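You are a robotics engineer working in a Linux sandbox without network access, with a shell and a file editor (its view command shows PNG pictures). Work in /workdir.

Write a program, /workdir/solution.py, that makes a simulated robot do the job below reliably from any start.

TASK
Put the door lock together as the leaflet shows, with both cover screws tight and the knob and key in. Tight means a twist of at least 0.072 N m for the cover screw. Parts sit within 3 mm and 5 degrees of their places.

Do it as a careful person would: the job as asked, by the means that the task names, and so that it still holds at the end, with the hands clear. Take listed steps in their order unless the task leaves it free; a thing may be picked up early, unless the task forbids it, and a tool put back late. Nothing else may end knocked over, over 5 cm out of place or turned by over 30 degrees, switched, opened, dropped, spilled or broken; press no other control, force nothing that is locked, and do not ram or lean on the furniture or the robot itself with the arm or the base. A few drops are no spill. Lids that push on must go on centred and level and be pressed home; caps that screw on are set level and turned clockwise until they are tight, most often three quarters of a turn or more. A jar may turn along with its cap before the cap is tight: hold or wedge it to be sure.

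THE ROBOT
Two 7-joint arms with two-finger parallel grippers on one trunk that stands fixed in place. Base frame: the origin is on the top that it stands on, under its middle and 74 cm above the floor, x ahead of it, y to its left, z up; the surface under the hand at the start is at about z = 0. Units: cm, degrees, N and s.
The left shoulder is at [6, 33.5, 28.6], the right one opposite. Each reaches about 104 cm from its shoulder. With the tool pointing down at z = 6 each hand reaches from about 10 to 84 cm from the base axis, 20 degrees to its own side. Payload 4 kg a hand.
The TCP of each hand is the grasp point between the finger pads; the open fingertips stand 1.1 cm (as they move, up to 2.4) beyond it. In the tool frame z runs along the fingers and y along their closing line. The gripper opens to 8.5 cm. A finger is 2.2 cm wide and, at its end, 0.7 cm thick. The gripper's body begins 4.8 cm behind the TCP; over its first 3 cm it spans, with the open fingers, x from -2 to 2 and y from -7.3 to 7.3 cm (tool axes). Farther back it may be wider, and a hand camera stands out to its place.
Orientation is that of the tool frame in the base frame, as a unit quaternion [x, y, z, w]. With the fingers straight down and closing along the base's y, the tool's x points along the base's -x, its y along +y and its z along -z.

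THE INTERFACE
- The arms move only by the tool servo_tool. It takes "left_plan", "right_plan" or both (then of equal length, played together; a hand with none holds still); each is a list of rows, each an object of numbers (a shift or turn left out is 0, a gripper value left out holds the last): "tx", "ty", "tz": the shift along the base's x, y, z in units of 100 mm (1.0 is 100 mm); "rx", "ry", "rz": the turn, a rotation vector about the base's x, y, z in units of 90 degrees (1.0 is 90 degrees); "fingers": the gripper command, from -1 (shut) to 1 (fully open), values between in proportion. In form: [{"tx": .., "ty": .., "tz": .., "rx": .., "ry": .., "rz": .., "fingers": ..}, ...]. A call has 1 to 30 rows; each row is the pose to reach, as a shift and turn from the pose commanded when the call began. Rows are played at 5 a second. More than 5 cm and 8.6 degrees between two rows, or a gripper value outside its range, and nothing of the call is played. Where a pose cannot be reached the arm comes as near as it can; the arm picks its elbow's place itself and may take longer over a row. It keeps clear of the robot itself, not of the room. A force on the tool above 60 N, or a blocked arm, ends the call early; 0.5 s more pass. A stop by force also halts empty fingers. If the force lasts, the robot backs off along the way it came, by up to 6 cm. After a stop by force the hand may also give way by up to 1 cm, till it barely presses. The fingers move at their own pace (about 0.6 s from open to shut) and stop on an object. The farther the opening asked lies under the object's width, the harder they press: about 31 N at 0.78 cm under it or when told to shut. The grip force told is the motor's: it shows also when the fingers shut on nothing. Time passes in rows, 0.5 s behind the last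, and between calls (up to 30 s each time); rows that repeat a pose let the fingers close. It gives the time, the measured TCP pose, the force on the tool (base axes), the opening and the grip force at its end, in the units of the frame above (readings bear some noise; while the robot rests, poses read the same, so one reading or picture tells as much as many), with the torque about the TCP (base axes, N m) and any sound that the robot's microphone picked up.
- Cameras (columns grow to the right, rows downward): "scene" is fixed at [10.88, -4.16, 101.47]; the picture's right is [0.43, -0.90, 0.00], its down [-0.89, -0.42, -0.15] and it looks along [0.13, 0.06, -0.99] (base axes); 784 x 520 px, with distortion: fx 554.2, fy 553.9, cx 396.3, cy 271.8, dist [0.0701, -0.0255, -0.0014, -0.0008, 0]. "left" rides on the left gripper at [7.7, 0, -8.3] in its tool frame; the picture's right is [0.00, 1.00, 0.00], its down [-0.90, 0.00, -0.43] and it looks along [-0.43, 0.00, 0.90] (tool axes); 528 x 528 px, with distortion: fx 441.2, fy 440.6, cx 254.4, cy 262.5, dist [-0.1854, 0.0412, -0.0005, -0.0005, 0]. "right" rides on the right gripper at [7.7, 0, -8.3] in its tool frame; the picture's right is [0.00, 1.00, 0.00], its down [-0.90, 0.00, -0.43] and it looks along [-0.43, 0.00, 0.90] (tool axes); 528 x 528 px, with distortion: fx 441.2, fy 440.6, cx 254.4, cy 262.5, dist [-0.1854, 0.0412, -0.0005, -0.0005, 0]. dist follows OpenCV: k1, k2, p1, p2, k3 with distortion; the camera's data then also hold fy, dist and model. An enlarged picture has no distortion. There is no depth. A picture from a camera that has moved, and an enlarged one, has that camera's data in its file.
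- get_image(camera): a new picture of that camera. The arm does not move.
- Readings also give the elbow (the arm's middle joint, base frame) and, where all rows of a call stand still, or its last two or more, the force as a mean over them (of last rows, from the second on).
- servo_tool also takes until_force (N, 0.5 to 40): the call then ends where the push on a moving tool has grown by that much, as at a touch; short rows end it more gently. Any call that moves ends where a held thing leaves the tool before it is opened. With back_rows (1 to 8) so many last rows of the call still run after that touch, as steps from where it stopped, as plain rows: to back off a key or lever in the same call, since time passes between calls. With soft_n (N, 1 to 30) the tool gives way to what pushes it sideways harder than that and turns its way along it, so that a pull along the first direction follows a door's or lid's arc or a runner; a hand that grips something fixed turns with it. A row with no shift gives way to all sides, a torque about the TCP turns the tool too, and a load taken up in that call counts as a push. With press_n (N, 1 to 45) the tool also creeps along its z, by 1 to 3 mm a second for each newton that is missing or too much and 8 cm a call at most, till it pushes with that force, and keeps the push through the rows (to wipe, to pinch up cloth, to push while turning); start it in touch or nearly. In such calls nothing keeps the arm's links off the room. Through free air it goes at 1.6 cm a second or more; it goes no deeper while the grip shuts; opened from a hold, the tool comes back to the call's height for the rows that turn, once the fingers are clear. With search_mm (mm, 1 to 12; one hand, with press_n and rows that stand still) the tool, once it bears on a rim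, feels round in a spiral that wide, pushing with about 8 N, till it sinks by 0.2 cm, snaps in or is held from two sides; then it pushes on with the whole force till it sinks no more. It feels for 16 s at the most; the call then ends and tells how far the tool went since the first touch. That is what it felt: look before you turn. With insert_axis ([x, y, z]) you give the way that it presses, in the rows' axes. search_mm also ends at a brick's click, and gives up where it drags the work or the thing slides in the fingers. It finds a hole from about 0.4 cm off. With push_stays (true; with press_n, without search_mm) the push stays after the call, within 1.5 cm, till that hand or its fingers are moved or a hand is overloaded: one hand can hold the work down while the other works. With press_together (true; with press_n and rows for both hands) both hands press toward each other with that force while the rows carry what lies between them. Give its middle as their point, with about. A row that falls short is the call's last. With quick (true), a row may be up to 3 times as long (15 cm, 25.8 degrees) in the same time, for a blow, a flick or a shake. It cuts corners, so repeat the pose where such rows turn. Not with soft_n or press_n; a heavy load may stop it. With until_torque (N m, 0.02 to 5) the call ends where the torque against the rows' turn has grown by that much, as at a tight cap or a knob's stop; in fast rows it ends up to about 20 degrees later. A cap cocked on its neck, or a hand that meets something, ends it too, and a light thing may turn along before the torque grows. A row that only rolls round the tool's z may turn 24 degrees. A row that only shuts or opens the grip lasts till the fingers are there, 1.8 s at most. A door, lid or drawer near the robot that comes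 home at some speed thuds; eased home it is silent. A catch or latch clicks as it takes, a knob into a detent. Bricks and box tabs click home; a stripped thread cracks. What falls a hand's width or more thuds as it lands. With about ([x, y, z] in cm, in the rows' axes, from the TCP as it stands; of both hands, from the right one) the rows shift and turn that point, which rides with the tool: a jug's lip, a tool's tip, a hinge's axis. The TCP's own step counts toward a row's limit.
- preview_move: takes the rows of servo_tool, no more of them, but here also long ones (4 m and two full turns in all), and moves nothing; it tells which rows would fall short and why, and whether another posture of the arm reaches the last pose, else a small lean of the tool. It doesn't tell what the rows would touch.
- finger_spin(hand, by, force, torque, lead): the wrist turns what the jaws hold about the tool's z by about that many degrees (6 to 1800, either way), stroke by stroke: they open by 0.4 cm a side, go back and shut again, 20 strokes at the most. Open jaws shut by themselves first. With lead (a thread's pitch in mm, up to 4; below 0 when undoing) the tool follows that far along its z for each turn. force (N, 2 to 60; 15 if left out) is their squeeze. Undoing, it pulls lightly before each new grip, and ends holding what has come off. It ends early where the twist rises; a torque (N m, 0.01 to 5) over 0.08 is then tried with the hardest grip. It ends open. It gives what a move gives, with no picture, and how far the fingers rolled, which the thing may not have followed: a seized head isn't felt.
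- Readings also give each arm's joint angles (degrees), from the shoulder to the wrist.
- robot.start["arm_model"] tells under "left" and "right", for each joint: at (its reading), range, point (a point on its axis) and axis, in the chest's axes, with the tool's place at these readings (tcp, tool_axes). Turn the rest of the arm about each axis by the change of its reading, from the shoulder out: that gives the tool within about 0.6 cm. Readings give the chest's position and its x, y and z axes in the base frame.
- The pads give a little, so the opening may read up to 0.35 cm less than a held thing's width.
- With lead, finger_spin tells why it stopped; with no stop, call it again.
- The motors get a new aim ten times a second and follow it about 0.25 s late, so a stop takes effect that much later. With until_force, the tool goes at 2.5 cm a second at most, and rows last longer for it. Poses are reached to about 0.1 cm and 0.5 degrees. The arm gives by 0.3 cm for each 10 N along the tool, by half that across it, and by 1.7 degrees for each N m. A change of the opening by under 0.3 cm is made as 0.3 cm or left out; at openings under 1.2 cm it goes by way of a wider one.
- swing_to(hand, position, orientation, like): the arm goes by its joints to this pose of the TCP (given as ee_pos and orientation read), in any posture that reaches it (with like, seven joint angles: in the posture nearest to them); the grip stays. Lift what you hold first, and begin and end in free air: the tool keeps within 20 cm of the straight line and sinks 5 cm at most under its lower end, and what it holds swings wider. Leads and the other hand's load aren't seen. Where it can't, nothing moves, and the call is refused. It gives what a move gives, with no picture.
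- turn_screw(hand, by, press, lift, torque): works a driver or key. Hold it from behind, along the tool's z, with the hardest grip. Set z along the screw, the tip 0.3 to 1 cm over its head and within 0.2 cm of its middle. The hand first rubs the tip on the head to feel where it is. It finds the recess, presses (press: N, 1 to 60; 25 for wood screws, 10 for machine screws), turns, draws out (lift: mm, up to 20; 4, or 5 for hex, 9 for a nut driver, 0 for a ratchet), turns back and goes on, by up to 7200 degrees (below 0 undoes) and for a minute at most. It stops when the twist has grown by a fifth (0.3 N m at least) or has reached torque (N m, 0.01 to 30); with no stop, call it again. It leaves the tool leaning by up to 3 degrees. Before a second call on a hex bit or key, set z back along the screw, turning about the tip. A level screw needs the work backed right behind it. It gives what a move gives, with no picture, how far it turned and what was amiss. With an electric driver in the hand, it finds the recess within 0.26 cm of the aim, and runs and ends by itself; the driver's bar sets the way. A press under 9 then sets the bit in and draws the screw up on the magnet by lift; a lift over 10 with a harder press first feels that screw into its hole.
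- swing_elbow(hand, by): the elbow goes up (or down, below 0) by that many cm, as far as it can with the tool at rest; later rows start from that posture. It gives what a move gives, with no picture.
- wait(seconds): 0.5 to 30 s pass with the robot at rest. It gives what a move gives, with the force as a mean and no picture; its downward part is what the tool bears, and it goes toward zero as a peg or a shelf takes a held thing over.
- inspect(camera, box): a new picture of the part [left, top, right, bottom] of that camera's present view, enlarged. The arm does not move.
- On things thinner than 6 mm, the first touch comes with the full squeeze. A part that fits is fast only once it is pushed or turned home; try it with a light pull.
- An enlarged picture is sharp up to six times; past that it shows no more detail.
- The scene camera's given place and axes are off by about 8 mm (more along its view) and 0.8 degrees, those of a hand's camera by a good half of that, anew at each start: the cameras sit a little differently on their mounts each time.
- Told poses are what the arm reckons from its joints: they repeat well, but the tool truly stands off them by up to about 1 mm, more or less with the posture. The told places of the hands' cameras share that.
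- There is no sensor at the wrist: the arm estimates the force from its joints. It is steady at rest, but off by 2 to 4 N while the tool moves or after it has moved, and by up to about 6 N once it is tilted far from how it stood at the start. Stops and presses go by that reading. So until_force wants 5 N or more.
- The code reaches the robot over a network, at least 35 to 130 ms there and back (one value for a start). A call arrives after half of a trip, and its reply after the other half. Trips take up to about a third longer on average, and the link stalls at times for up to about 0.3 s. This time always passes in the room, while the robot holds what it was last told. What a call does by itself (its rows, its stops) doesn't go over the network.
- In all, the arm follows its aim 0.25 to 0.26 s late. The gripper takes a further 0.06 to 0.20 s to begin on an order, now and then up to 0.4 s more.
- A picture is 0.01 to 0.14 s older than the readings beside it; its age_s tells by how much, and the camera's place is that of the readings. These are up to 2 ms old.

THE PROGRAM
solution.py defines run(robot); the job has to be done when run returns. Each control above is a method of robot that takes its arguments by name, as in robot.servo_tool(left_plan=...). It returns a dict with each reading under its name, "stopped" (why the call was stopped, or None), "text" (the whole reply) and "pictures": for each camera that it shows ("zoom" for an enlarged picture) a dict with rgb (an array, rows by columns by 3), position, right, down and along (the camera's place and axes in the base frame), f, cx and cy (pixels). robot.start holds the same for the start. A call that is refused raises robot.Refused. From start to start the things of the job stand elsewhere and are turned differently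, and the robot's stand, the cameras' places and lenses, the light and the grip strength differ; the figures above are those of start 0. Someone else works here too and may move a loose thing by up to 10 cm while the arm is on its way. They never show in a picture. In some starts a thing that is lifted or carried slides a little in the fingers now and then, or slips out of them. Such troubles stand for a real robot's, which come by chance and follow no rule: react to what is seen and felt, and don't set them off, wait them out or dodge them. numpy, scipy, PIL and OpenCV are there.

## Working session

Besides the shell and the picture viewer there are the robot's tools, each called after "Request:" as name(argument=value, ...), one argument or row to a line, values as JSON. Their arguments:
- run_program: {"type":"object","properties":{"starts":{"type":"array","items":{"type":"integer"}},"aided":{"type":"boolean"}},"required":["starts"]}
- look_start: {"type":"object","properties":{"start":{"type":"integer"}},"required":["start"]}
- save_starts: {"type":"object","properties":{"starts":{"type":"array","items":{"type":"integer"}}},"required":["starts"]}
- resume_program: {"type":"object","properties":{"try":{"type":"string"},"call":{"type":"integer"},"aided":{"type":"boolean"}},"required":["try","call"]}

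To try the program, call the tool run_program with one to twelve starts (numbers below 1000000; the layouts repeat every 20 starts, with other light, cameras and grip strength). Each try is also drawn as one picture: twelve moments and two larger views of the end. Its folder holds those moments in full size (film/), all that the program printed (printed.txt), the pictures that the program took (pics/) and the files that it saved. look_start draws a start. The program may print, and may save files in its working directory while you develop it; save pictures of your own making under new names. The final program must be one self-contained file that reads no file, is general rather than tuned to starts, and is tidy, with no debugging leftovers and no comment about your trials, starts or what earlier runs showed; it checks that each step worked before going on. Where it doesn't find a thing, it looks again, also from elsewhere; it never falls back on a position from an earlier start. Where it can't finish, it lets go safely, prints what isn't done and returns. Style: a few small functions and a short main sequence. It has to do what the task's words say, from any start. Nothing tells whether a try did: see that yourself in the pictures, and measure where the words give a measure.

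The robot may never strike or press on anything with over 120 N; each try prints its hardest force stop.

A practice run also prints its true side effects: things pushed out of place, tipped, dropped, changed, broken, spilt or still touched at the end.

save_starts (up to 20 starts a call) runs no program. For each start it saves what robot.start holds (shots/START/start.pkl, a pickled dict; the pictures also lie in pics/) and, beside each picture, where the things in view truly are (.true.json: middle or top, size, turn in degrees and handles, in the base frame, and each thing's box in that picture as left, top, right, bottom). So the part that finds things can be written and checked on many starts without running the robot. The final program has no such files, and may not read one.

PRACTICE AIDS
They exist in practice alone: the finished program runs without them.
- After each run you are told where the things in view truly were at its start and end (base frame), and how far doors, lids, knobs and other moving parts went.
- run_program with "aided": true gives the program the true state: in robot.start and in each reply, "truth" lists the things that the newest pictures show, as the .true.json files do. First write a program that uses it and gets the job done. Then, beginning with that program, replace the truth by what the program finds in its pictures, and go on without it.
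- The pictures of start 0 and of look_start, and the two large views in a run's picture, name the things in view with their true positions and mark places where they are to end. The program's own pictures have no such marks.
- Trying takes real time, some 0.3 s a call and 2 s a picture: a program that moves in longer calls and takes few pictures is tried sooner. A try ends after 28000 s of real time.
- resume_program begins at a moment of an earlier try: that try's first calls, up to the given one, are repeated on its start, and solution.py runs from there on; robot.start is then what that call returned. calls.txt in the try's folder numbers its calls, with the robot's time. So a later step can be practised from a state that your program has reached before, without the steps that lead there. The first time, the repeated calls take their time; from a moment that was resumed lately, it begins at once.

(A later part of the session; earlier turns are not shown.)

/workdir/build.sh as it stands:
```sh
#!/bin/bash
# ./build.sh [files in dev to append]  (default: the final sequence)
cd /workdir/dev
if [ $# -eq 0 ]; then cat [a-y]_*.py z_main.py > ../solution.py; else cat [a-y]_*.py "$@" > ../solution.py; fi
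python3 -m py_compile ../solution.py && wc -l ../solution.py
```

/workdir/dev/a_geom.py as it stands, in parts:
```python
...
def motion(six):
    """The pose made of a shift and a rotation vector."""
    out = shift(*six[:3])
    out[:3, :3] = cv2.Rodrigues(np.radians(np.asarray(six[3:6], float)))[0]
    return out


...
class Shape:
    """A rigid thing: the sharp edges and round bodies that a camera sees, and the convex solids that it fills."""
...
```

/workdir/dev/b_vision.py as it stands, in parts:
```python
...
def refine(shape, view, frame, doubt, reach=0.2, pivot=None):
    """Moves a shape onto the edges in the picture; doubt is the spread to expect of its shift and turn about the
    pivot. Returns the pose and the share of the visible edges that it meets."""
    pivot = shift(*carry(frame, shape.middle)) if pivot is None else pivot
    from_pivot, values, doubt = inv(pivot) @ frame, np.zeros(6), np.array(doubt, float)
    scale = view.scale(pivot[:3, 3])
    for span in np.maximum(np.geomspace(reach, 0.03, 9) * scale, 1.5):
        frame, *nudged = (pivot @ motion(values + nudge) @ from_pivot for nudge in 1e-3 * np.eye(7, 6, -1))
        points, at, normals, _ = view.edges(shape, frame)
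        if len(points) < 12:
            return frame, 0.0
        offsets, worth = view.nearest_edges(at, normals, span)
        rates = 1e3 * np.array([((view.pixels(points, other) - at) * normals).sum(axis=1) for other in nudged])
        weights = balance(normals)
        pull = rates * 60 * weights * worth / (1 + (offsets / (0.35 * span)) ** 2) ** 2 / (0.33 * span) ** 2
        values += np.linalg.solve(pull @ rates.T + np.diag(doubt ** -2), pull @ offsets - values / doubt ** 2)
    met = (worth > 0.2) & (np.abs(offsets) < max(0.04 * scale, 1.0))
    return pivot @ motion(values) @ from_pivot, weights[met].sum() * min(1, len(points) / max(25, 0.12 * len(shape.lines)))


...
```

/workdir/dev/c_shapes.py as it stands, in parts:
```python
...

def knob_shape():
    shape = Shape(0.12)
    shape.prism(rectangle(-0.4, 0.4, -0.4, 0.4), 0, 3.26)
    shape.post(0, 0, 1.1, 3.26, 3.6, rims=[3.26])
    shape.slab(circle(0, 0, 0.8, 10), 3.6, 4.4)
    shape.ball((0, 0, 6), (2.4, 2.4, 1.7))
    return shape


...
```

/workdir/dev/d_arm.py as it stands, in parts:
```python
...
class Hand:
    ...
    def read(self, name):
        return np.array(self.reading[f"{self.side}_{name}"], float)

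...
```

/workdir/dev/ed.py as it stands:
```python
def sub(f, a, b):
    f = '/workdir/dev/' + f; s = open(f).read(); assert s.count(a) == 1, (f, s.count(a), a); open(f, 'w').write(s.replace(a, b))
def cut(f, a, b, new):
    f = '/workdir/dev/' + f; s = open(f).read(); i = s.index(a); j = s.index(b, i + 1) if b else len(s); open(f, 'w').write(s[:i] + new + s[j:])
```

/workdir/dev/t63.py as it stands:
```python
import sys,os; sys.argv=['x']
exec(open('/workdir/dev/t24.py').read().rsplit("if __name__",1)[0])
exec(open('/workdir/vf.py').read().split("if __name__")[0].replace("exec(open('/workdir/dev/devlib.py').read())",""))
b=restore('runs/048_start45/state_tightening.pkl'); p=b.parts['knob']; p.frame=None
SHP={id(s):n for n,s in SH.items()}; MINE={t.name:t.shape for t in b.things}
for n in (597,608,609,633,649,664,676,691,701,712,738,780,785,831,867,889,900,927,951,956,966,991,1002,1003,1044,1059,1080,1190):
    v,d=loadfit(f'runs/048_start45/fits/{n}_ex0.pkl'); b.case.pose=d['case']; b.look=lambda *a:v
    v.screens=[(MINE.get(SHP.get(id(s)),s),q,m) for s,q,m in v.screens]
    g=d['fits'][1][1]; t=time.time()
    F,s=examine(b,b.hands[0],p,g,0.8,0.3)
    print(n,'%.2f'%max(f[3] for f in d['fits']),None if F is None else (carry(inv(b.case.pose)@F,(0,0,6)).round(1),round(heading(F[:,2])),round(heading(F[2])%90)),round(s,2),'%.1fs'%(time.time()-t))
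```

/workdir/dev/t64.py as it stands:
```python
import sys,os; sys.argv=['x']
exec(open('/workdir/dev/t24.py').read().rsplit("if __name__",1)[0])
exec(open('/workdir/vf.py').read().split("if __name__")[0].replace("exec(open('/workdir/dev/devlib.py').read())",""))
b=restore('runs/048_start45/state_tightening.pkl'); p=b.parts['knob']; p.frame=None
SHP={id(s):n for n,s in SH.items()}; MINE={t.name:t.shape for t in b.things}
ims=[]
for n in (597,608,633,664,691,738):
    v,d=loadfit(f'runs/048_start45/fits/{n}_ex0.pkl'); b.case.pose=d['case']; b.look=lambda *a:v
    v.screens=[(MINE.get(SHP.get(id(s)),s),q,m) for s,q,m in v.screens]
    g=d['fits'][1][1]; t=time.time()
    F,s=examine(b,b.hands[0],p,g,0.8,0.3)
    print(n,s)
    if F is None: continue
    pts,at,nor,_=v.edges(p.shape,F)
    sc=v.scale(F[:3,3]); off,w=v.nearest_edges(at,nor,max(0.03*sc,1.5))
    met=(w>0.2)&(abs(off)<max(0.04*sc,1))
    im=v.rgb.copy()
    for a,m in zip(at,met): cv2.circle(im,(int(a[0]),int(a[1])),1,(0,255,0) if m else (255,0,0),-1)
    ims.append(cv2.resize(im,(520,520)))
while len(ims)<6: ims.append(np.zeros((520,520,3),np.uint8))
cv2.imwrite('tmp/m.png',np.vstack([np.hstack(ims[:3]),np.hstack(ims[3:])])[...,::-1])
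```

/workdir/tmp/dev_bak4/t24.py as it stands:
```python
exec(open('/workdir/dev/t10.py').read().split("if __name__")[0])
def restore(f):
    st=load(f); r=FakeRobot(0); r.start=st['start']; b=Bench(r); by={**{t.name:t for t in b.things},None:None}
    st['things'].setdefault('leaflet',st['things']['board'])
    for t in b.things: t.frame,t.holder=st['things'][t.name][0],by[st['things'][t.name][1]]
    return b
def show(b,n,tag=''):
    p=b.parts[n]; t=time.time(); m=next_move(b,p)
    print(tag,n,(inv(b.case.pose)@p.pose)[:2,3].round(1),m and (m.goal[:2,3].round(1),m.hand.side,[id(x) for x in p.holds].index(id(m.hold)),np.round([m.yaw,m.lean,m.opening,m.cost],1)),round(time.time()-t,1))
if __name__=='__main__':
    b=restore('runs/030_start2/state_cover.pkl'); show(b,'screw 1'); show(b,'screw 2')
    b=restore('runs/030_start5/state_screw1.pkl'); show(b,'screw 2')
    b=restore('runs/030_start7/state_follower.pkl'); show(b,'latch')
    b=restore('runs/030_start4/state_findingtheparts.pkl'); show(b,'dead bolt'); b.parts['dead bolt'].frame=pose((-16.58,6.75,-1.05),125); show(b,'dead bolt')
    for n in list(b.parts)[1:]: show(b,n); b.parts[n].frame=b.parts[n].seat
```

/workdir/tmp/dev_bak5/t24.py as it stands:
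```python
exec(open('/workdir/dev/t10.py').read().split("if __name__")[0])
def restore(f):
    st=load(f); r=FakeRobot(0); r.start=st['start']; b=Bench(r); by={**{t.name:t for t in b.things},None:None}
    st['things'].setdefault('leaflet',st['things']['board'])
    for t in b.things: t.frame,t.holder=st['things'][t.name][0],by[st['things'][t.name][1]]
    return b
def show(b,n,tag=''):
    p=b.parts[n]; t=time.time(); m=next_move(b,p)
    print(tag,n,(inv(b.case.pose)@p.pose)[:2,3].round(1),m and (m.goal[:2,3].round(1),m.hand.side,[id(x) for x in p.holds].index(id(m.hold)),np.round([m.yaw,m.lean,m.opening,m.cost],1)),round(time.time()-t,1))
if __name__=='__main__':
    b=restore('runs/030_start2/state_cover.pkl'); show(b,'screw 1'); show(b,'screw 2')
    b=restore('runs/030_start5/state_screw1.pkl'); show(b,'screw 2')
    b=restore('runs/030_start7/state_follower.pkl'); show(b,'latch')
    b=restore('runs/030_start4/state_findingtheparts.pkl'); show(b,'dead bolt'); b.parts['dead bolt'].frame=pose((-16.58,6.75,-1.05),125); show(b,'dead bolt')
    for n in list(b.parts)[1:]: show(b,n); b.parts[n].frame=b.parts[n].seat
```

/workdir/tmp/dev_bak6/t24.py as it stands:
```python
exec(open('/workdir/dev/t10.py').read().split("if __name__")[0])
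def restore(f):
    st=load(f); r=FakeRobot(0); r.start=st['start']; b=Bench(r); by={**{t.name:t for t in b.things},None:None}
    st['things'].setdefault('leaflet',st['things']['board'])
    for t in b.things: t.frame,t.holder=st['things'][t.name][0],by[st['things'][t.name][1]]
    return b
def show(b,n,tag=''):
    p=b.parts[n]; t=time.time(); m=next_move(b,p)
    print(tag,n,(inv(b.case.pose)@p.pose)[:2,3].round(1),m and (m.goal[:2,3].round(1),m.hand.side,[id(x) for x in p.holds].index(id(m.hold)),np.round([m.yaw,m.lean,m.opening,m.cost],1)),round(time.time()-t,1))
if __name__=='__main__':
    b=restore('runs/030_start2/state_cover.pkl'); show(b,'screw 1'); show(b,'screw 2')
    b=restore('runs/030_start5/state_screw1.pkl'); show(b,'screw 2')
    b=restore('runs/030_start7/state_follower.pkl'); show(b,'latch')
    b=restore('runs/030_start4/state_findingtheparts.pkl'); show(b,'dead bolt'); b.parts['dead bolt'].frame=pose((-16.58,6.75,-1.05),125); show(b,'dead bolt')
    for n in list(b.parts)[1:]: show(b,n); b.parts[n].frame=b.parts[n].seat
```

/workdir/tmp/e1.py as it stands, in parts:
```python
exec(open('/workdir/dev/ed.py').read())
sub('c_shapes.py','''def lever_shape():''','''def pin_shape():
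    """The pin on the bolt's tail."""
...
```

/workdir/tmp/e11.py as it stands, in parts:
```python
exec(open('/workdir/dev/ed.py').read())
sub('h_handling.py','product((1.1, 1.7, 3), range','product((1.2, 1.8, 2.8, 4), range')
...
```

View /workdir/tmp/m.png

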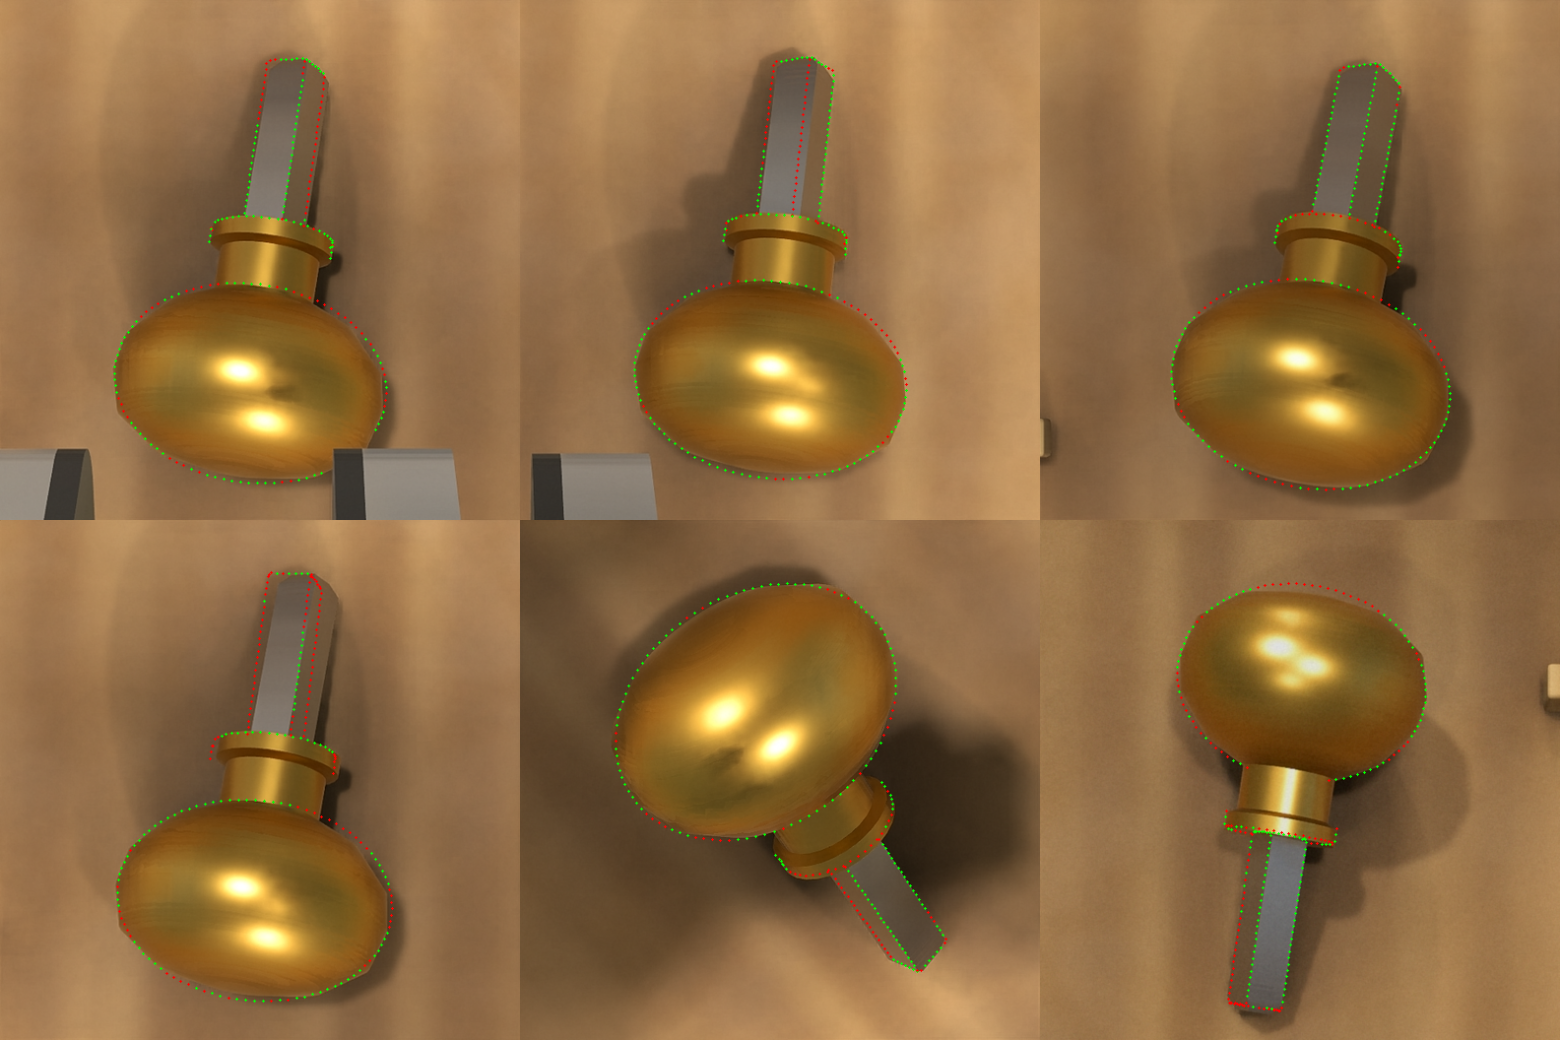

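```bash
cd /workdir && grep -n "class Shape" -A32 dev/a_geom.py
```

```text
95:class Shape:
96-    """A rigid thing: the sharp edges and round bodies that a camera sees, and the convex solids that it fills."""
97-
98-    def __init__(self, spacing):
99-        self.spacing = spacing
100-        self.lines, self.tubes = np.zeros((0, 6)), np.zeros((0, 7))
101-        self.balls, self.solids, self.skin = [], [], np.zeros((0, 3))
102-
103-    @property
104-    def middle(self):
105-        return (self.skin.min(axis=0) + self.skin.max(axis=0)) / 2
106-
107-    @property
108-    def radius(self):
109-        return norm(self.skin - self.middle).max()
110-
111-    def count(self, length):
112-        return max(1, round(length / self.spacing))
113-
114-    def along(self, start, end):
115-        """Rows of a point and the direction, spread evenly from start to end."""
116-        start, way = np.array(start, float), np.subtract(end, start)
117-        n = self.count(norm(way))
118-        return np.c_[start + np.outer((np.arange(n) + 0.5) / n, way), np.tile(way / norm(way), (n, 1))]
119-
120-    def line(self, start, end):
121-        self.lines = np.r_[self.lines, self.along(start, end)]
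122-
123-    def path(self, corners, z):
124-        for start, end in itertools.pairwise(level(corners, z)):
125-            self.line(start, end)
126-
127-    def loop(self, corners, z):
```

```bash
cd /workdir && python3 - <<'E'
exec(open('/workdir/dev/ed.py').read())
sub('a_geom.py','''    """A rigid thing: the sharp edges and round bodies that a camera sees, and the convex solids that it fills."""

    def __init__(self, spacing):
        self.spacing = spacing
''','''    """A rigid thing: the sharp edges and round bodies that a camera sees, true to within the tolerance, and the
    convex solids that it fills."""

    def __init__(self, spacing, tolerance=0.04):
        self.spacing, self.tolerance = spacing, tolerance
''')
sub('c_shapes.py','''def knob_shape():
    shape = Shape(0.12)
''','''def knob_shape():
    shape = Shape(0.12, tolerance=0.07)
''')
sub('c_shapes.py','(2.4, 2.4, 1.7))','(2.38, 2.38, 1.66))')
sub('b_vision.py','np.geomspace(reach, 0.03, 9)','np.geomspace(reach, 0.75 * shape.tolerance, 9)')
sub('b_vision.py','''    met = (worth > 0.2) & (np.abs(offsets) < max(0.04 * scale, 1.0))
    return pivot @ motion(values) @ from_pivot, weights[met].sum() * min(1, len(points) / max(25, 0.12 * len(shape.lines)))''','''    met = (worth > 0.2) & (np.abs(offsets) < max(shape.tolerance * scale, 1.0))
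    shown = min(1, len(points) / max(25, 0.12 * len(shape.lines)))
    return pivot @ motion(values) @ from_pivot, shown * weights[met].sum()''')
E
./build.sh && python3 dev/t63.py
```

```text
1955 ../solution.py
597 0.56 (array([ 1.2, 18.2,  2.3]), 81, 60) 0.87 0.5s
608 0.55 (array([ 1.2, 18.2,  2.3]), 81, 60) 0.91 0.5s
609 0.69 (array([ 1.2, 18.2,  2.3]), -96, 90) 0.83 0.5s
633 0.53 (array([ 1.1, 18.2,  2.3]), 81, 60) 0.93 0.5s
649 0.56 (array([ 0.6, 18.1,  2.4]), 81, 60) 0.8 0.6s
664 0.52 (array([ 1.2, 18.2,  2.3]), 85, 0) 0.65 1.3s
676 0.64 (array([ 1.2, 18.3,  2.3]), 78, 30) 0.76 0.5s
691 0.62 (array([ 1.2, 18.2,  2.3]), 81, 60) 0.93 0.4s
701 0.49 (array([ 1.2, 18.2,  2.3]), 81, 60) 0.86 0.5s
712 0.54 (array([ 1.2, 18.2,  2.3]), 81, 60) 0.91 0.5s
738 0.54 (array([ 0.6, 18.1,  2.4]), 81, 60) 0.8 0.5s
780 0.60 (array([ 1.2, 18.2,  2.3]), 81, 60) 0.94 0.5s
785 0.53 (array([ 1.1, 18.1,  2.3]), 82, 75) 0.71 1.3s
831 0.60 (array([ 1.2, 18.2,  2.3]), 81, 60) 0.95 0.5s
867 0.68 (array([ 0.6, 18.2,  2.5]), 81, 60) 0.89 0.5s
889 0.49 (array([ 3.1, 21.6,  2.3]), -50, 60) 0.85 0.5s
900 0.57 (array([ 3.1, 21.6,  2.3]), -50, 60) 0.92 0.5s
927 0.59 (array([ 2.5, 21.6,  2.4]), -50, 60) 0.91 0.5s
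951 0.55 (array([ 3. , 21.6,  2.3]), -49, 75) 0.85 0.5s
956 0.48 (array([ 3.1, 21.6,  2.3]), -50, 60) 0.87 0.5s
966 0.68 (array([ 3. , 21.6,  2.4]), -50, 60) 0.83 0.4s
991 0.52 (array([10.9, 21.1,  2.3]), -92, 60) 0.81 0.6s
1002 0.51 (array([11. , 21.1,  2.3]), -93, 60) 0.88 0.5s
1003 0.48 (array([21.4,  9.3,  1.2]), 87, 0) 0.41 1.3s
1044 0.57 (array([10.3, 21.2,  2.4]), -93, 60) 0.91 0.5s
1059 0.57 (array([10.3, 21.2,  2.4]), -93, 60) 0.92 0.5s
1080 0.55 (array([10.9, 21.1,  2.3]), -92, 75) 0.83 0.5s
1190 0.57 (array([ 22.3, -18. ,   1.4]), -160, 75) 0.47 1.0s
```

```bash
cd /workdir && cat dev/h_handling.py dev/i_moves.py
```

```text
# ---------------------------------------------------------------- choosing a grip

SPARE_SPOTS = [(-6, 14), (2, 14), (-6, 23), (1, 23), (11, 23)]
LEANS_AFTER_RIGHTING = np.array([33, 27, 40])
EASY_ENOUGH = 3.2
ROOM_TO_GRIP, ROOM_TO_LET_GO = 1.6, 0.45
# From roomy to tight: the cost, how much wider than the part the fingers open, and the clearance that they need.
SQUEEZES = [(0, ROOM_TO_GRIP, 0.3), (0.3, 0.9, 0.2), (0.6, 0.9, 0.05), (1, 0.6, -0.05), (3, 0.45, -0.12)]


@dataclasses.dataclass
class Move:
    """A way to take a part and bring it to a goal (case frame)."""
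    cost: float
    hand: Hand
    hold: Hold
    yaw: float
    lean: float
    goal: np.ndarray = None
    opening: float = FULL_OPENING

    def tool(self, frame):
        return self.hold.tool(frame, self.yaw, self.lean)


def room_at(bench, part, hold, tool, opening):
    """How freely the gripper comes down to this pose."""
    gripper = gripper_shape(round(opening, 1))
    return min(bench.clearance(gripper, raised(tool, height), [part]) for height in (0.35 * hold.low, 1, 2.5, 5))


def effort(hand, tool):
    """A cost that grows steeply as the arm's joints near their limits at this pose."""
    strain = max(*hand.strains([tool, raised(tool, 8)]), 0.7)
    stretched = max(hand.strains([raised(tool, 22)])) > 1.3
    return strain + 10 * max(0, strain - 0.92) + 0.5 * stretched if strain < 1.04 else np.inf


def setbacks(part, hand, hold, tool):
    """A cost for a grip that is like the ones that have failed at this place."""
    offs = [(other is hand, way is hold, as_six(inv(missed) @ tool)) for other, way, missed in part.missed]
    return sum(0.4 * same_hold + 1.5 * (same_hand and norm(off[3:]) < 25)
               for same_hand, same_hold, off in offs if norm(off[:3]) < 3)


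def moves(bench, part, start, goals, holds):
    """The moves from start to one of the goals (cost, pose) that the arms can reach, with the tool's two poses."""
    for hold, hand in itertools.product([hold for hold in holds if goals and hold.suits(start)], bench.hands):
        turn = tipped(start, goals[0][1])
        leans = turn - LEANS_AFTER_RIGHTING if turn > 50 else hold.leans
        for yaw, lean in itertools.product(hold.headings(start), leans):
            taking = hold.tool(start, yaw, lean)
            least, roll = effort(hand, taking), hand.posture(taking)[6]
            fixed = (abs(lean - leans[0]) / 80 + norm(start[:3, 3] - hand.shoulder) / 300
                     + 0.3 * (hold.rough + hold.low) + setbacks(part, hand, hold, taking))
            for onward, goal in goals if least < np.inf else []:
                setting = bench.case.pose @ goal @ inv(start) @ taking
                cost = (max(least, effort(hand, setting)) + norm((setting @ hand.eye - bench.case.pose)[:2, 3]) / 50
                        + abs(roll - hand.posture(setting)[6]) / 1500)
                if cost < np.inf:
                    yield Move(fixed + cost + onward, hand, hold, yaw, lean, goal), taking, setting


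def sees_it(bench, move, part, start):
    """Whether the hand's camera has a free view of a small part while the fingers come down to it."""
    eye = (raised(move.tool(start), 2) @ move.hand.eye)[:3, 3]
    point = carry(raised(start, -0.1), [part.shape.middle])
    return not part.tiny or len(in_sight(point, eye, bench.screens(), part.shape)) > 0


def plan(bench, part, start, goals, holds):
    """The easiest move of the part from start to one of the goals for which the gripper has room, or None."""
    options = sorted(moves(bench, part, start, goals, holds), key=lambda option: option[0].cost)
    for penalty, extra, margin in SQUEEZES:
        cramped = set()
        for move, taking, setting in options:
            width = move.hold.width
            if (id(taking) in cramped or room_at(bench, part, move.hold, taking, width + extra) < margin
                    or room_at(bench, part, move.hold, taking, width - 0.3) < -0.1
                    or not sees_it(bench, move, part, start)):
                cramped.add(id(taking))
            elif room_at(bench, part, move.hold, setting, width + ROOM_TO_LET_GO) > np.clip(margin, -0.05, 0.05):
                return dataclasses.replace(move, cost=move.cost + penalty, opening=width + extra)
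    return None


def free_places(bench, part, rest):
    """Places on the board (case frame) with room for the part to lie in this rest."""
    for (x, y), yaw in itertools.product(SPARE_SPOTS, range(0, 360, 45)):
        place = pose((x, y, 0), yaw) @ shift(*-carry(rest, part.shape.middle)[:2]) @ rest
        frame = bench.case.pose @ place
        if (bench.clearance(part.shape, frame, [part, bench.board]) > 1.5
                and bench.clearance(part.shape, raised(frame, 0.4), [part]) > 0.3):
            yield place


def stages(bench, part, rest, goals, roughest=0):
    """The best free places (cost, pose) from which the part, laid there in this rest, can go on to the goals."""
    places = [(move.cost, place) for place in (free_places(bench, part, rest) if goals else [])
              if (move := plan(bench, part, bench.case.pose @ place, goals, part.holds_up_to(roughest)))]
    return sorted(places, key=lambda stage: stage[0])[:24]


def anywhere(bench, part):
    """All free places (cost, pose) to let go of the part at, leaning as it does now."""
    return [(2, place) for place in free_places(bench, part, raised(part.pose, 0.3 - part.skin[:, 2].min()))]


def detours(bench, part, goals):
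    """Lists of places to lay the part down on, each a move farther from the goals, and at last any free places.
    A flat part that is turned over is righted by way of its last rest."""
    present = part.nearest_rest(part.pose)
    places = stages(bench, part, present, goals) or stages(bench, part, part.rests[0], goals)
    yield places
    for rest in [part.rests[-1], present] if part.flat and on_its_side(present) else [present]:
        places = stages(bench, part, rest, places[::1 if part.flat else 3], 1)
        yield places
    yield anywhere(bench, part)


def next_move(bench, part):
    """The part's next move: to its seat, or else to a place that allows a better grip. None if there is none."""
    goals = [(0, goal) for goal in part.goals()]
    direct = plan(bench, part, part.pose, goals, part.holds_up_to(0))
    if direct and direct.cost < EASY_ENOUGH:
        return direct
    detour = next(filter(None, (plan(bench, part, part.pose, places, part.holds_up_to(roughest))
                                for places in detours(bench, part, goals)
                                for roughest in (2 + len(part.missed), np.inf))), None)
    return min(filter(None, (direct, detour)), key=lambda move: move.cost, default=None)


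def next_drag(bench, part):
    """A move that drags a lever to where there is most room to grip it, with the fingertips pressed on it: on its
    lower side if they can be."""
    goals = []
    for far, turn in itertools.product((1.2, 1.8, 2.8, 4), range(0, 360, 45)):
        step = carry(pose(yaw=heading(part.pose[:, 1]) + turn), (far, 0, 0))
        *_, end = way = [shift(*share * step) @ part.pose for share in np.linspace(0, 1, 13)]
        if all(bench.clearance(part.shape, raised(frame, 0.15), [part]) > -0.1 for frame in way):
            room = max(min(room_at(bench, part, hold, hold.tool(end, yaw, 0), hold.width + extra) + allowance
                           for extra, allowance in ((0.6, 0), (-0.3, 0.15))) - 0.25 * (hold.depth < 0.1)
                       for hold in part.holds if hold.suits(end) for yaw in hold.headings(end))
            goals.append((far / 10 - 5 * min(room, 0.4), inv(bench.case.pose) @ end))
    slope = part.pose[2, 0]
    presses = [Hold((x * np.sign(-slope), y, 0.3), 0, -1.1 * abs(slope), leans=[0], axis=1, rough=4 * rank)
               for rank, x in enumerate((1.1, 0.3, -0.3)) for y in (-0.3, 1.2, 3)]
    return plan(bench, part, part.pose, goals, presses)


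# ---------------------------------------------------------------- picking and placing

HELD = (0.15, 0.06, 0.04, 1, 2, 1.5)
SLIPPED = (0.3, 0.1, 0.3, 6, 8, 3)
FACE_ON = (0.1, 0.1, 0.02, 0.3, 0.3, 3)


def reach_down(hand, grip, beyond, short):
    """Lowers the open fingers to the grip, or up to beyond it, and tells whether they are at most short of it."""
    for _ in range(2):
        hand.creep([raised(grip, -beyond)])
        if hand.pose[2, 3] < grip[2, 3] + short:
            return True
    return False


def approach(bench, part, move):
    """Brings the open fingers by sight just above the part: how far above its grip, or None if that fails."""
    hand, grip = move.hand, move.tool(part.pose)
    clear = part.skin[:, 2].max() - carry(grip, gripper_shape(round(move.opening, 1)).skin)[:, 2].min() + 0.8
    if not bench.travel(hand, raised(grip, clear + 5), move.opening):
        return None
    for slack in (2.0, 0.5):
        before = part.pose
        part.pose, _ = examine(bench, hand, part, before, slack, GLIMPSED)
        if part.frame is None or part.has_left(before):
            return None
        hand.move(raised(move.tool(part.pose), clear), step=1.5)
    return clear


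def pick(bench, part, move):
    """Takes hold of the part and tells whether that worked. How high a small part lies in the fingers is told
    by where their tips meet the ground."""
    hand, hold, expected = move.hand, move.hold, part.pose
    if clear := approach(bench, part, move):
        grip = move.tool(part.pose)
        if reach_down(hand, grip, 0.3 * hold.low, 0.3 if part.tiny else 0.2):
            felt = raised(part.pose, max((hand.pose - grip)[2, 3] + 0.04, -0.1) if part.tiny else 0)
            hand.set_opening(0)
            if hold.fits(hand.opening):
                hand.load, hand.hold, part.holder, part.pose = part, hold, hand, felt
                part.frame = shift(y=-carry(part.frame, hold.pinch)[1]) @ part.frame
                return True
        let_go(bench, hand, move.opening, clear)
    if part.frame is None or not part.has_left(expected):
        part.missed.append((hand, hold, move.tool(expected)))
    return False


def drag(bench, part, move):
    """Presses the fingertips on the part and draws it along to the move's goal."""
    hand, step = move.hand, (bench.case.pose @ move.goal - part.pose)[:2, 3]
    bench.work_with(hand)
    if clear := approach(bench, part, dataclasses.replace(move, opening=move.hold.width)):
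        hand.creep([raised(move.tool(part.pose), -0.6)])
        hand.play([hand.pose] * 4 + hand.way(hand.pose, shift(*1.3 * step) @ hand.pose, 0.2), press_n=5)
        hand.move(raised(hand.pose, clear + 1), step=1.0)
        part.missed.append((hand, move.hold, move.tool(part.pose)))


def let_go(bench, hand, opening, rise):
    if hand.load:
        hand.load.hand_to(bench.board)
        hand.load = None
    hand.set_opening(opening)
    hand.move(raised(hand.pose, rise), step=1.0)


def fit_in_fingers(hand, view):
    """The pose of the held part, which may have slid or tipped in the fingers, and the share of edges met."""
    part = hand.load
    if part.tiny:
        return locate_face_on(part.shape, view, part.pose, 0.5, range(-9, 10, 3), FACE_ON)
    pivot = hand.pose @ shift(*carry(part.frame, hand.hold.pinch))
    freedom = np.array([1, 1, 1, 1, 1, 1 if part.period == 360 else 0.05])
    found, share = best_fit(refine(part.shape, view, part.pose, HELD * freedom, reach, pivot) for reach in (0.12, 0.3))
    gaze = view.camera[:3, 2]
    nudges = [shift(*depth * gaze) for depth in (-0.4, 0, 0.4)]
    slides = [pivot @ motion(slide) @ inv(pivot) for slide in itertools.product(
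        (-0.3, 0, 0.3), [0], (0, 0.4), (-12, 0, 12) if part.period == 360 else [0], (-10, 0, 10), [0])]
    for changes, good_enough, gain in ((nudges, 0.85, 0.08), (slides, 0.7, 0.15)):
        if share < good_enough:
            moved = best_fit(refine(part.shape, view, change @ found, SLIPPED * freedom, 0.3, pivot)
                             for change in changes)
            found, share = moved if moved[1] > share + gain else (found, share)
    return found, share


def measure(bench, hand):
    """Measures the lock and the held part from the same place."""
    part = hand.load
    if not part.hides_lock:
        register(bench, hand)
    view = View(hand.picture(part.skin, 0.8), hand.mount, bench.screens(None if part.tiny else hand))
    found, share = fit_in_fingers(hand, view)
    if share > 0.4:
        part.pose = found


def tool_for(bench, hand, goal, *offset):
    """The tool's pose that has its load at this offset from a goal."""
    return bench.case.pose @ shift(*offset) @ goal @ inv(hand.load.frame)


def best_goal(bench, hand, goals):
    """The goal to which the hand brings its load most easily."""
    def cost(goal):
        tool = tool_for(bench, hand, goal)
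        room = room_at(bench, hand.load, hand.hold, tool, hand.opening + ROOM_TO_LET_GO)
        return effort(hand, tool) + norm(as_six(inv(hand.pose) @ tool)[3:]) / 600 - 3 * min(room, 0.3)

    return min(goals, key=cost)


def line_up(bench, hand, goal, x, y, height):
    """Brings the load by sight to this offset from the goal."""
    for _ in range(3):
        bench.bring(hand, tool_for(bench, hand, goal, x, y, height + 1.5))
        measure(bench, hand)
        if hand.is_at(tool_for(bench, hand, goal, x, y, height + 1.5)):
            break
    hand.move(tool_for(bench, hand, goal, x, y, height), step=0.5)
    measure(bench, hand)
    hand.move(tool_for(bench, hand, goal, x, y, height), step=0.5)


def is_at(bench, part, goal):
    """Whether the part is at this pose (case frame)."""
    goal = bench.case.pose @ goal
    off = part.middle - carry(goal, part.shape.middle)
    return norm(off[:2]) < part.play[0] and abs(off[2]) < part.play[1] and part.turn_between(goal, part.pose) < 3.5


def height_over(bench, hand, goal):
    return (hand.pose - tool_for(bench, hand, goal))[2, 3]


def tap_around(bench, hand, goal, radius):
    """Taps the load down at spots around the goal, farther out along the camera's line of sight, till it goes in."""
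    centre, gaze = np.zeros(2), (inv(bench.case.pose) @ hand.pose @ hand.eye)[:2, 2]
    stretch = np.eye(2) + np.outer(gaze, gaze)
    for tap in [centre, *circle(0, 0, radius, 7)[[0, 3, 6, 2, 5, 1, 4]] @ stretch]:
        height, spot = height_over(bench, hand, goal), centre + tap
        if height < (0.13 if hand.load.tiny else 0.08):
            break
        hand.creep([tool_for(bench, hand, goal, *spot, height + 0.3)], force=10)
        hand.creep([tool_for(bench, hand, goal, *spot, -0.15)])
        if height_over(bench, hand, goal) < height - 0.15:
            centre = spot


def lower(bench, hand, goal, radius):
    """Lowers the load to the goal, and searches within radius for the way in where it meets something."""
    hand.creep([tool_for(bench, hand, goal, *offset) for offset in [*hand.load.way_in, (0, 0, -0.1)]])
    if not hand.load.hides_lock:
        return tap_around(bench, hand, goal, radius)
    for _ in range(3):
        if height_over(bench, hand, goal) > 0.03:
            hand.feel_in()


def entry_height(bench, part, goal, x=0.0, y=0.0, lowest=0.0):
    """How high over a goal, at this offset, the part is clear of everything."""
    return next((height for height in np.arange(lowest + 0.3, 9, 0.1)
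                 if bench.clearance(part.shape, bench.case.pose @ shift(x, y, height) @ goal, [part]) > 0.2), 9)


def set_down(bench, hand, goal):
    """Lays the held part down where no fit is needed."""
    part = hand.load
    entry = entry_height(bench, part, goal)
    bench.bring(hand, tool_for(bench, hand, goal, 0, 0, entry + 1.2))
    hand.creep([tool_for(bench, hand, goal, 0, 0, -0.3 if hand.hold.rough else -0.05)])
    let_go(bench, hand, hand.opening + ROOM_TO_GRIP, entry + 5.5)
    part.pose = bench.rested(part, part.pose)


def place(bench, hand, goals):
    """Brings the held part to one of the goals and lets go."""
    part = hand.load
    goal, (x, y, lowest) = best_goal(bench, hand, goals), [*part.way_in, (0, 0, 0)][0]
    entry = entry_height(bench, part, goal, x, y, lowest)
    for radius in (0.12, 0.2, 0.09, 0.16):
        line_up(bench, hand, goal, x, y, entry)
        room = bench.clearance(gripper_shape(round(hand.opening, 1)), tool_for(bench, hand, goal), [part])
        if room < (-0.1 if part.tiny else -0.2):
            raise Unfinished(f"the {part.name} sits badly in the fingers")
        lower(bench, hand, goal, radius)
        measure(bench, hand)
        short = 0.15 if part.hides_lock or part.tiny else 0.25
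        if is_at(bench, part, goal) and height_over(bench, hand, goal) < short:
            let_go(bench, hand, hand.hold.width + ROOM_TO_LET_GO, entry + 4)
            part.pose = bench.rested(part, part.pose)
            return
        hand.move(raised(hand.pose, entry - height_over(bench, hand, goal)), step=0.5)
    raise Unfinished(f"the {part.name} does not go in")
```

```bash
cd /workdir && cat dev/j_steps.py dev/z_main.py && sed -n 96,112p dev/f_bench.py
```

```text
# ---------------------------------------------------------------- the steps of the job

SCREW_LENGTH, DRIVEN_TIP = 2.2, 3.12


def places_around(bench, spot, turn=0):
    """Where to look from for a part last seen at this spot, with another order for each turn."""
    near = spot[:2] + np.roll([(0, 0), *circle(0, 0, 6, 3)], -turn, axis=0)
    return [*near[:3], bench.case.middle[:2], *np.roll(LOOKOUTS, -turn, axis=0)]


def in_holder(bench, part):
    """The part's pose in its holder, in the case's frame."""
    return inv(bench.case.pose) @ bench.board.pose @ part.home


def put_away(bench, part):
    seat, part.seat = part.seat, in_holder(bench, part)
    fit(bench, part)
    part.seat = seat
    part.hand_to(bench.board)


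def clear_around(bench, part):
    """Puts the knob in its holder if it stands close to the part, and tells whether it did."""
    knob = bench.parts["knob"]
    if (part is knob or knob.frame is None or norm(knob.middle - part.middle) > 12
            or any(norm((place - knob.pose)[:3, 3]) < 1 for place in bench.places_of(knob))):
        return False
    put_away(bench, knob)
    return True


def take(bench, part):
    """Finds the part and picks it up; returns the move that it is picked up for."""
    lookouts = LOOKOUTS
    for attempt in range(10):
        if part.frame is None:
            look_for(bench, part, lookouts)
        lookouts = places_around(bench, part.middle, attempt)
        move = next_move(bench, part)
        if (not move or attempt > 2) and clear_around(bench, part):
            continue
        if not move:
            if part.name.startswith("lever") and (move := next_drag(bench, part)):
                drag(bench, part, move)
            part.frame = None
            continue
        bench.work_with(move.hand)
        if part.hides_lock:
            bench.travel(move.hand, raised(bench.case.pose @ move.goal @ inv(part.pose) @ move.tool(part.pose), 2))
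            register(bench, move.hand)
        if pick(bench, part, move):
            return move
    raise Unfinished(f"the {part.name} could not be picked up")


def find_fallen(bench, hand):
    """Finds the part that has left the hand: in its seat, if it fell there, or else wherever it lies."""
    part, seat = hand.load, bench.case.pose @ hand.load.seat
    spot, over_seat = part.middle, norm((part.pose - seat)[:2, 3]) < 2
    let_go(bench, hand, hand.hold.width + ROOM_TO_GRIP, 2)
    part.frame = None
    if over_seat:
        part.pose = look_closely(bench, hand, part, seat)
    if part.frame is None:
        look_for(bench, part, places_around(bench, spot))


def find_square(bench, hand):
    """Measures, over the bare board, how the square spindle of the held knob is turned."""
    knob, spindle = hand.load, spindle_shape()
    for x, y in ((0, 14), (-4, 20), (4, 12)):
        goal = best_goal(bench, hand, [pose((x, y, 4), yaw) for yaw in range(0, 360, 30)])
        bench.bring(hand, tool_for(bench, hand, goal))
        measure(bench, hand)
        view = View(hand.picture(carry(knob.pose, spindle.skin), 0.6), hand.mount)
        found, share = best_fit(locate(spindle, view, [knob.pose], 0.6, range(turn, turn + 15, 3), LYING)
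                                for turn in range(0, 90, 15))
        if share > 0.55:
            knob.pose = knob.pose @ pose(yaw=heading((inv(knob.pose) @ found)[:, 0]))
            return


def check_seat(bench, hand, part):
    """Looks where the part lies that has just been let go; if it is not clearly in its seat, looks again."""
    expected = inv(bench.case.pose) @ part.pose
    register(bench, hand)
    part.pose, share = examine(bench, hand, part, bench.case.pose @ expected, 0.5)
    if share < SEEN or not is_at(bench, part, part.seat):
        part.frame = None
        part.pose = look_closely(bench, hand, part, bench.case.pose @ expected)


def deliver(bench, move):
    """Brings the held part to its seat. If it does not go in, it is laid back, to be taken in another way."""
    hand, part = move.hand, move.hand.load
    origin, grip = inv(bench.case.pose) @ part.pose, hand.pose
    try:
        if part.name == "knob":
            find_square(bench, hand)
        place(bench, hand, part.goals())
        check_seat(bench, hand, part)
    except Unfinished:
        part.missed.append((hand, move.hold, grip))
        set_down(bench, hand, origin)


def fit(bench, part):
    """Brings a part to its seat, by way of a new grip if need be, and sees that it lies there."""
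    for _ in range(10):
        move = take(bench, part)
        try:
            if norm((move.goal - part.seat)[:2, 3]) > 1:
                set_down(bench, move.hand, move.goal)
            else:
                deliver(bench, move)
        except Dropped:
            find_fallen(bench, move.hand)
        if part.frame is not None and is_at(bench, part, part.seat):
            part.holder, part.frame = bench.case, part.seat
            return
    raise Unfinished(f"the {part.name} could not be fitted")


def tighten(bench, hand, screw):
    """Runs a screw down with the driver in the hand, till the clutch lets go with the head on the cover."""
    head = best_goal(bench, hand, [screw.seat @ pose((0, 0, SCREW_LENGTH), yaw) for yaw in range(0, 360, 20)])
    for _ in range(4):
        line_up(bench, hand, head, 0, 0, 0.6)
        tight = hand.run_driver()
        measure(bench, hand)
        down = (inv(bench.case.pose) @ hand.load.pose)[2, 3] < DRIVEN_TIP
        hand.move(raised(hand.pose, 2.5), step=1.0)
        if tight and down:
            return
    raise Unfinished(f"{screw.name} is not tight")


def drive_screws(bench):
    """Takes the driver, tightens both screws and puts it back. If it slips, it is stood in its block to start anew."""
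    driver, loose = bench.parts["driver"], [bench.parts["screw 1"], bench.parts["screw 2"]]
    for attempt in range(4):
        hand = take(bench, driver).hand
        if attempt == 0:
            stood = inv(bench.board.pose) @ driver.pose
            driver.home = stood @ pose(yaw=-wrap(heading(stood[:, 0]), 90))
        try:
            while loose:
                tighten(bench, hand, loose[0])
                del loose[0]
            return place(bench, hand, [in_holder(bench, driver)])
        except Dropped:
            find_fallen(bench, hand)
            if not is_at(bench, driver, in_holder(bench, driver)):
                put_away(bench, driver)
    raise Unfinished("the driver keeps slipping out of the hand")


def look_around(bench):
    find_case(bench)
    for hand in bench.hands:
        calibrate(bench, hand)
    bench.parts["knob"].frame = None
    survey(bench)


def put_cover_on(bench):
    fit(bench, bench.parts["cover"])
    bench.landmark = bench.parts["cover"]


def job(bench):
    """The steps in the leaflet's order: what is to be done, and the function that does it."""
    def fitting(*names):
        return [(name, functools.partial(fit, bench, bench.parts[name])) for name in names]

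    return [("finding the parts", functools.partial(look_around, bench)),
            *fitting("dead bolt", "lever 1", "lever 2", "lever 3", "follower", "latch"),
            ("cover", functools.partial(put_cover_on, bench)), *fitting("screw 1", "screw 2"),
            ("tightening", functools.partial(drive_screws, bench)), *fitting("knob", "key")]


def withdraw(bench):
    """Lays down what a hand still holds, and takes both hands away from the work."""
    for hand in bench.hands:
        with contextlib.suppress(Dropped):
            if hand.load:
                hand.creep([raised(hand.pose, bench.board.pose[2, 3] - hand.load.skin[:, 2].min() - BOARD_TOP)])
        if hand.load:
            let_go(bench, hand, hand.opening + ROOM_TO_GRIP, 5)
    for hand in bench.hands:
        bench.park(hand)


def run(robot):
    bench = Bench(robot)
    steps = job(bench)
    try:
        while steps:
            steps[0][1]()
            del steps[0]
        print("The lock is put together.")
    except (Unfinished, Dropped, robot.Refused) as trouble:
        print(f"Stopped: {trouble}. Not done: {', '.join(name for name, _ in steps)}.")
    withdraw(bench)

    def bring(self, hand, target):
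        """Takes a hand with its load to the target."""
        if not (self.travel(hand, target) or self.travel(hand, target)):
            raise Unfinished(f"the arm cannot bring the {hand.load.name} to its place")

    def park(self, hand):
        """Takes a hand to its own side of the table."""
        rest = pose((26, 64 * hand.sign, HIGH), 170 * hand.sign) @ DOWN
        if not hand.is_at(rest):
            self.travel(hand, rest)

    def work_with(self, hand):
        """Parks the other hand. Each arm reckons the places on the table a little differently."""
        self.park(self.hands[hand is self.hands[0]])
        if hand.board_pose is not None:
            self.board.pose, self.case.frame = hand.board_pose, raised(self.case.frame, -self.case.frame[2, 3])
```

```bash
cd /workdir && sed -i 's/for n in (597,608,633,664,691,738)/for n in (609,664,676,785,1003,1190)/' dev/t64.py && python3 dev/t64.py && python3 -c "
import cv2; im=cv2.imread('tmp/m.png'); cv2.imwrite('tmp/m.png',cv2.resize(im,None,fx=0.7,fy=0.7,interpolation=cv2.INTER_AREA))"
```

```text
609 0.8331190932309652
664 0.6454416809665012
676 0.7648032733720258
785 0.7110199997749747
1003 0.40573795611298125
1190 0.4682714439166319
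```

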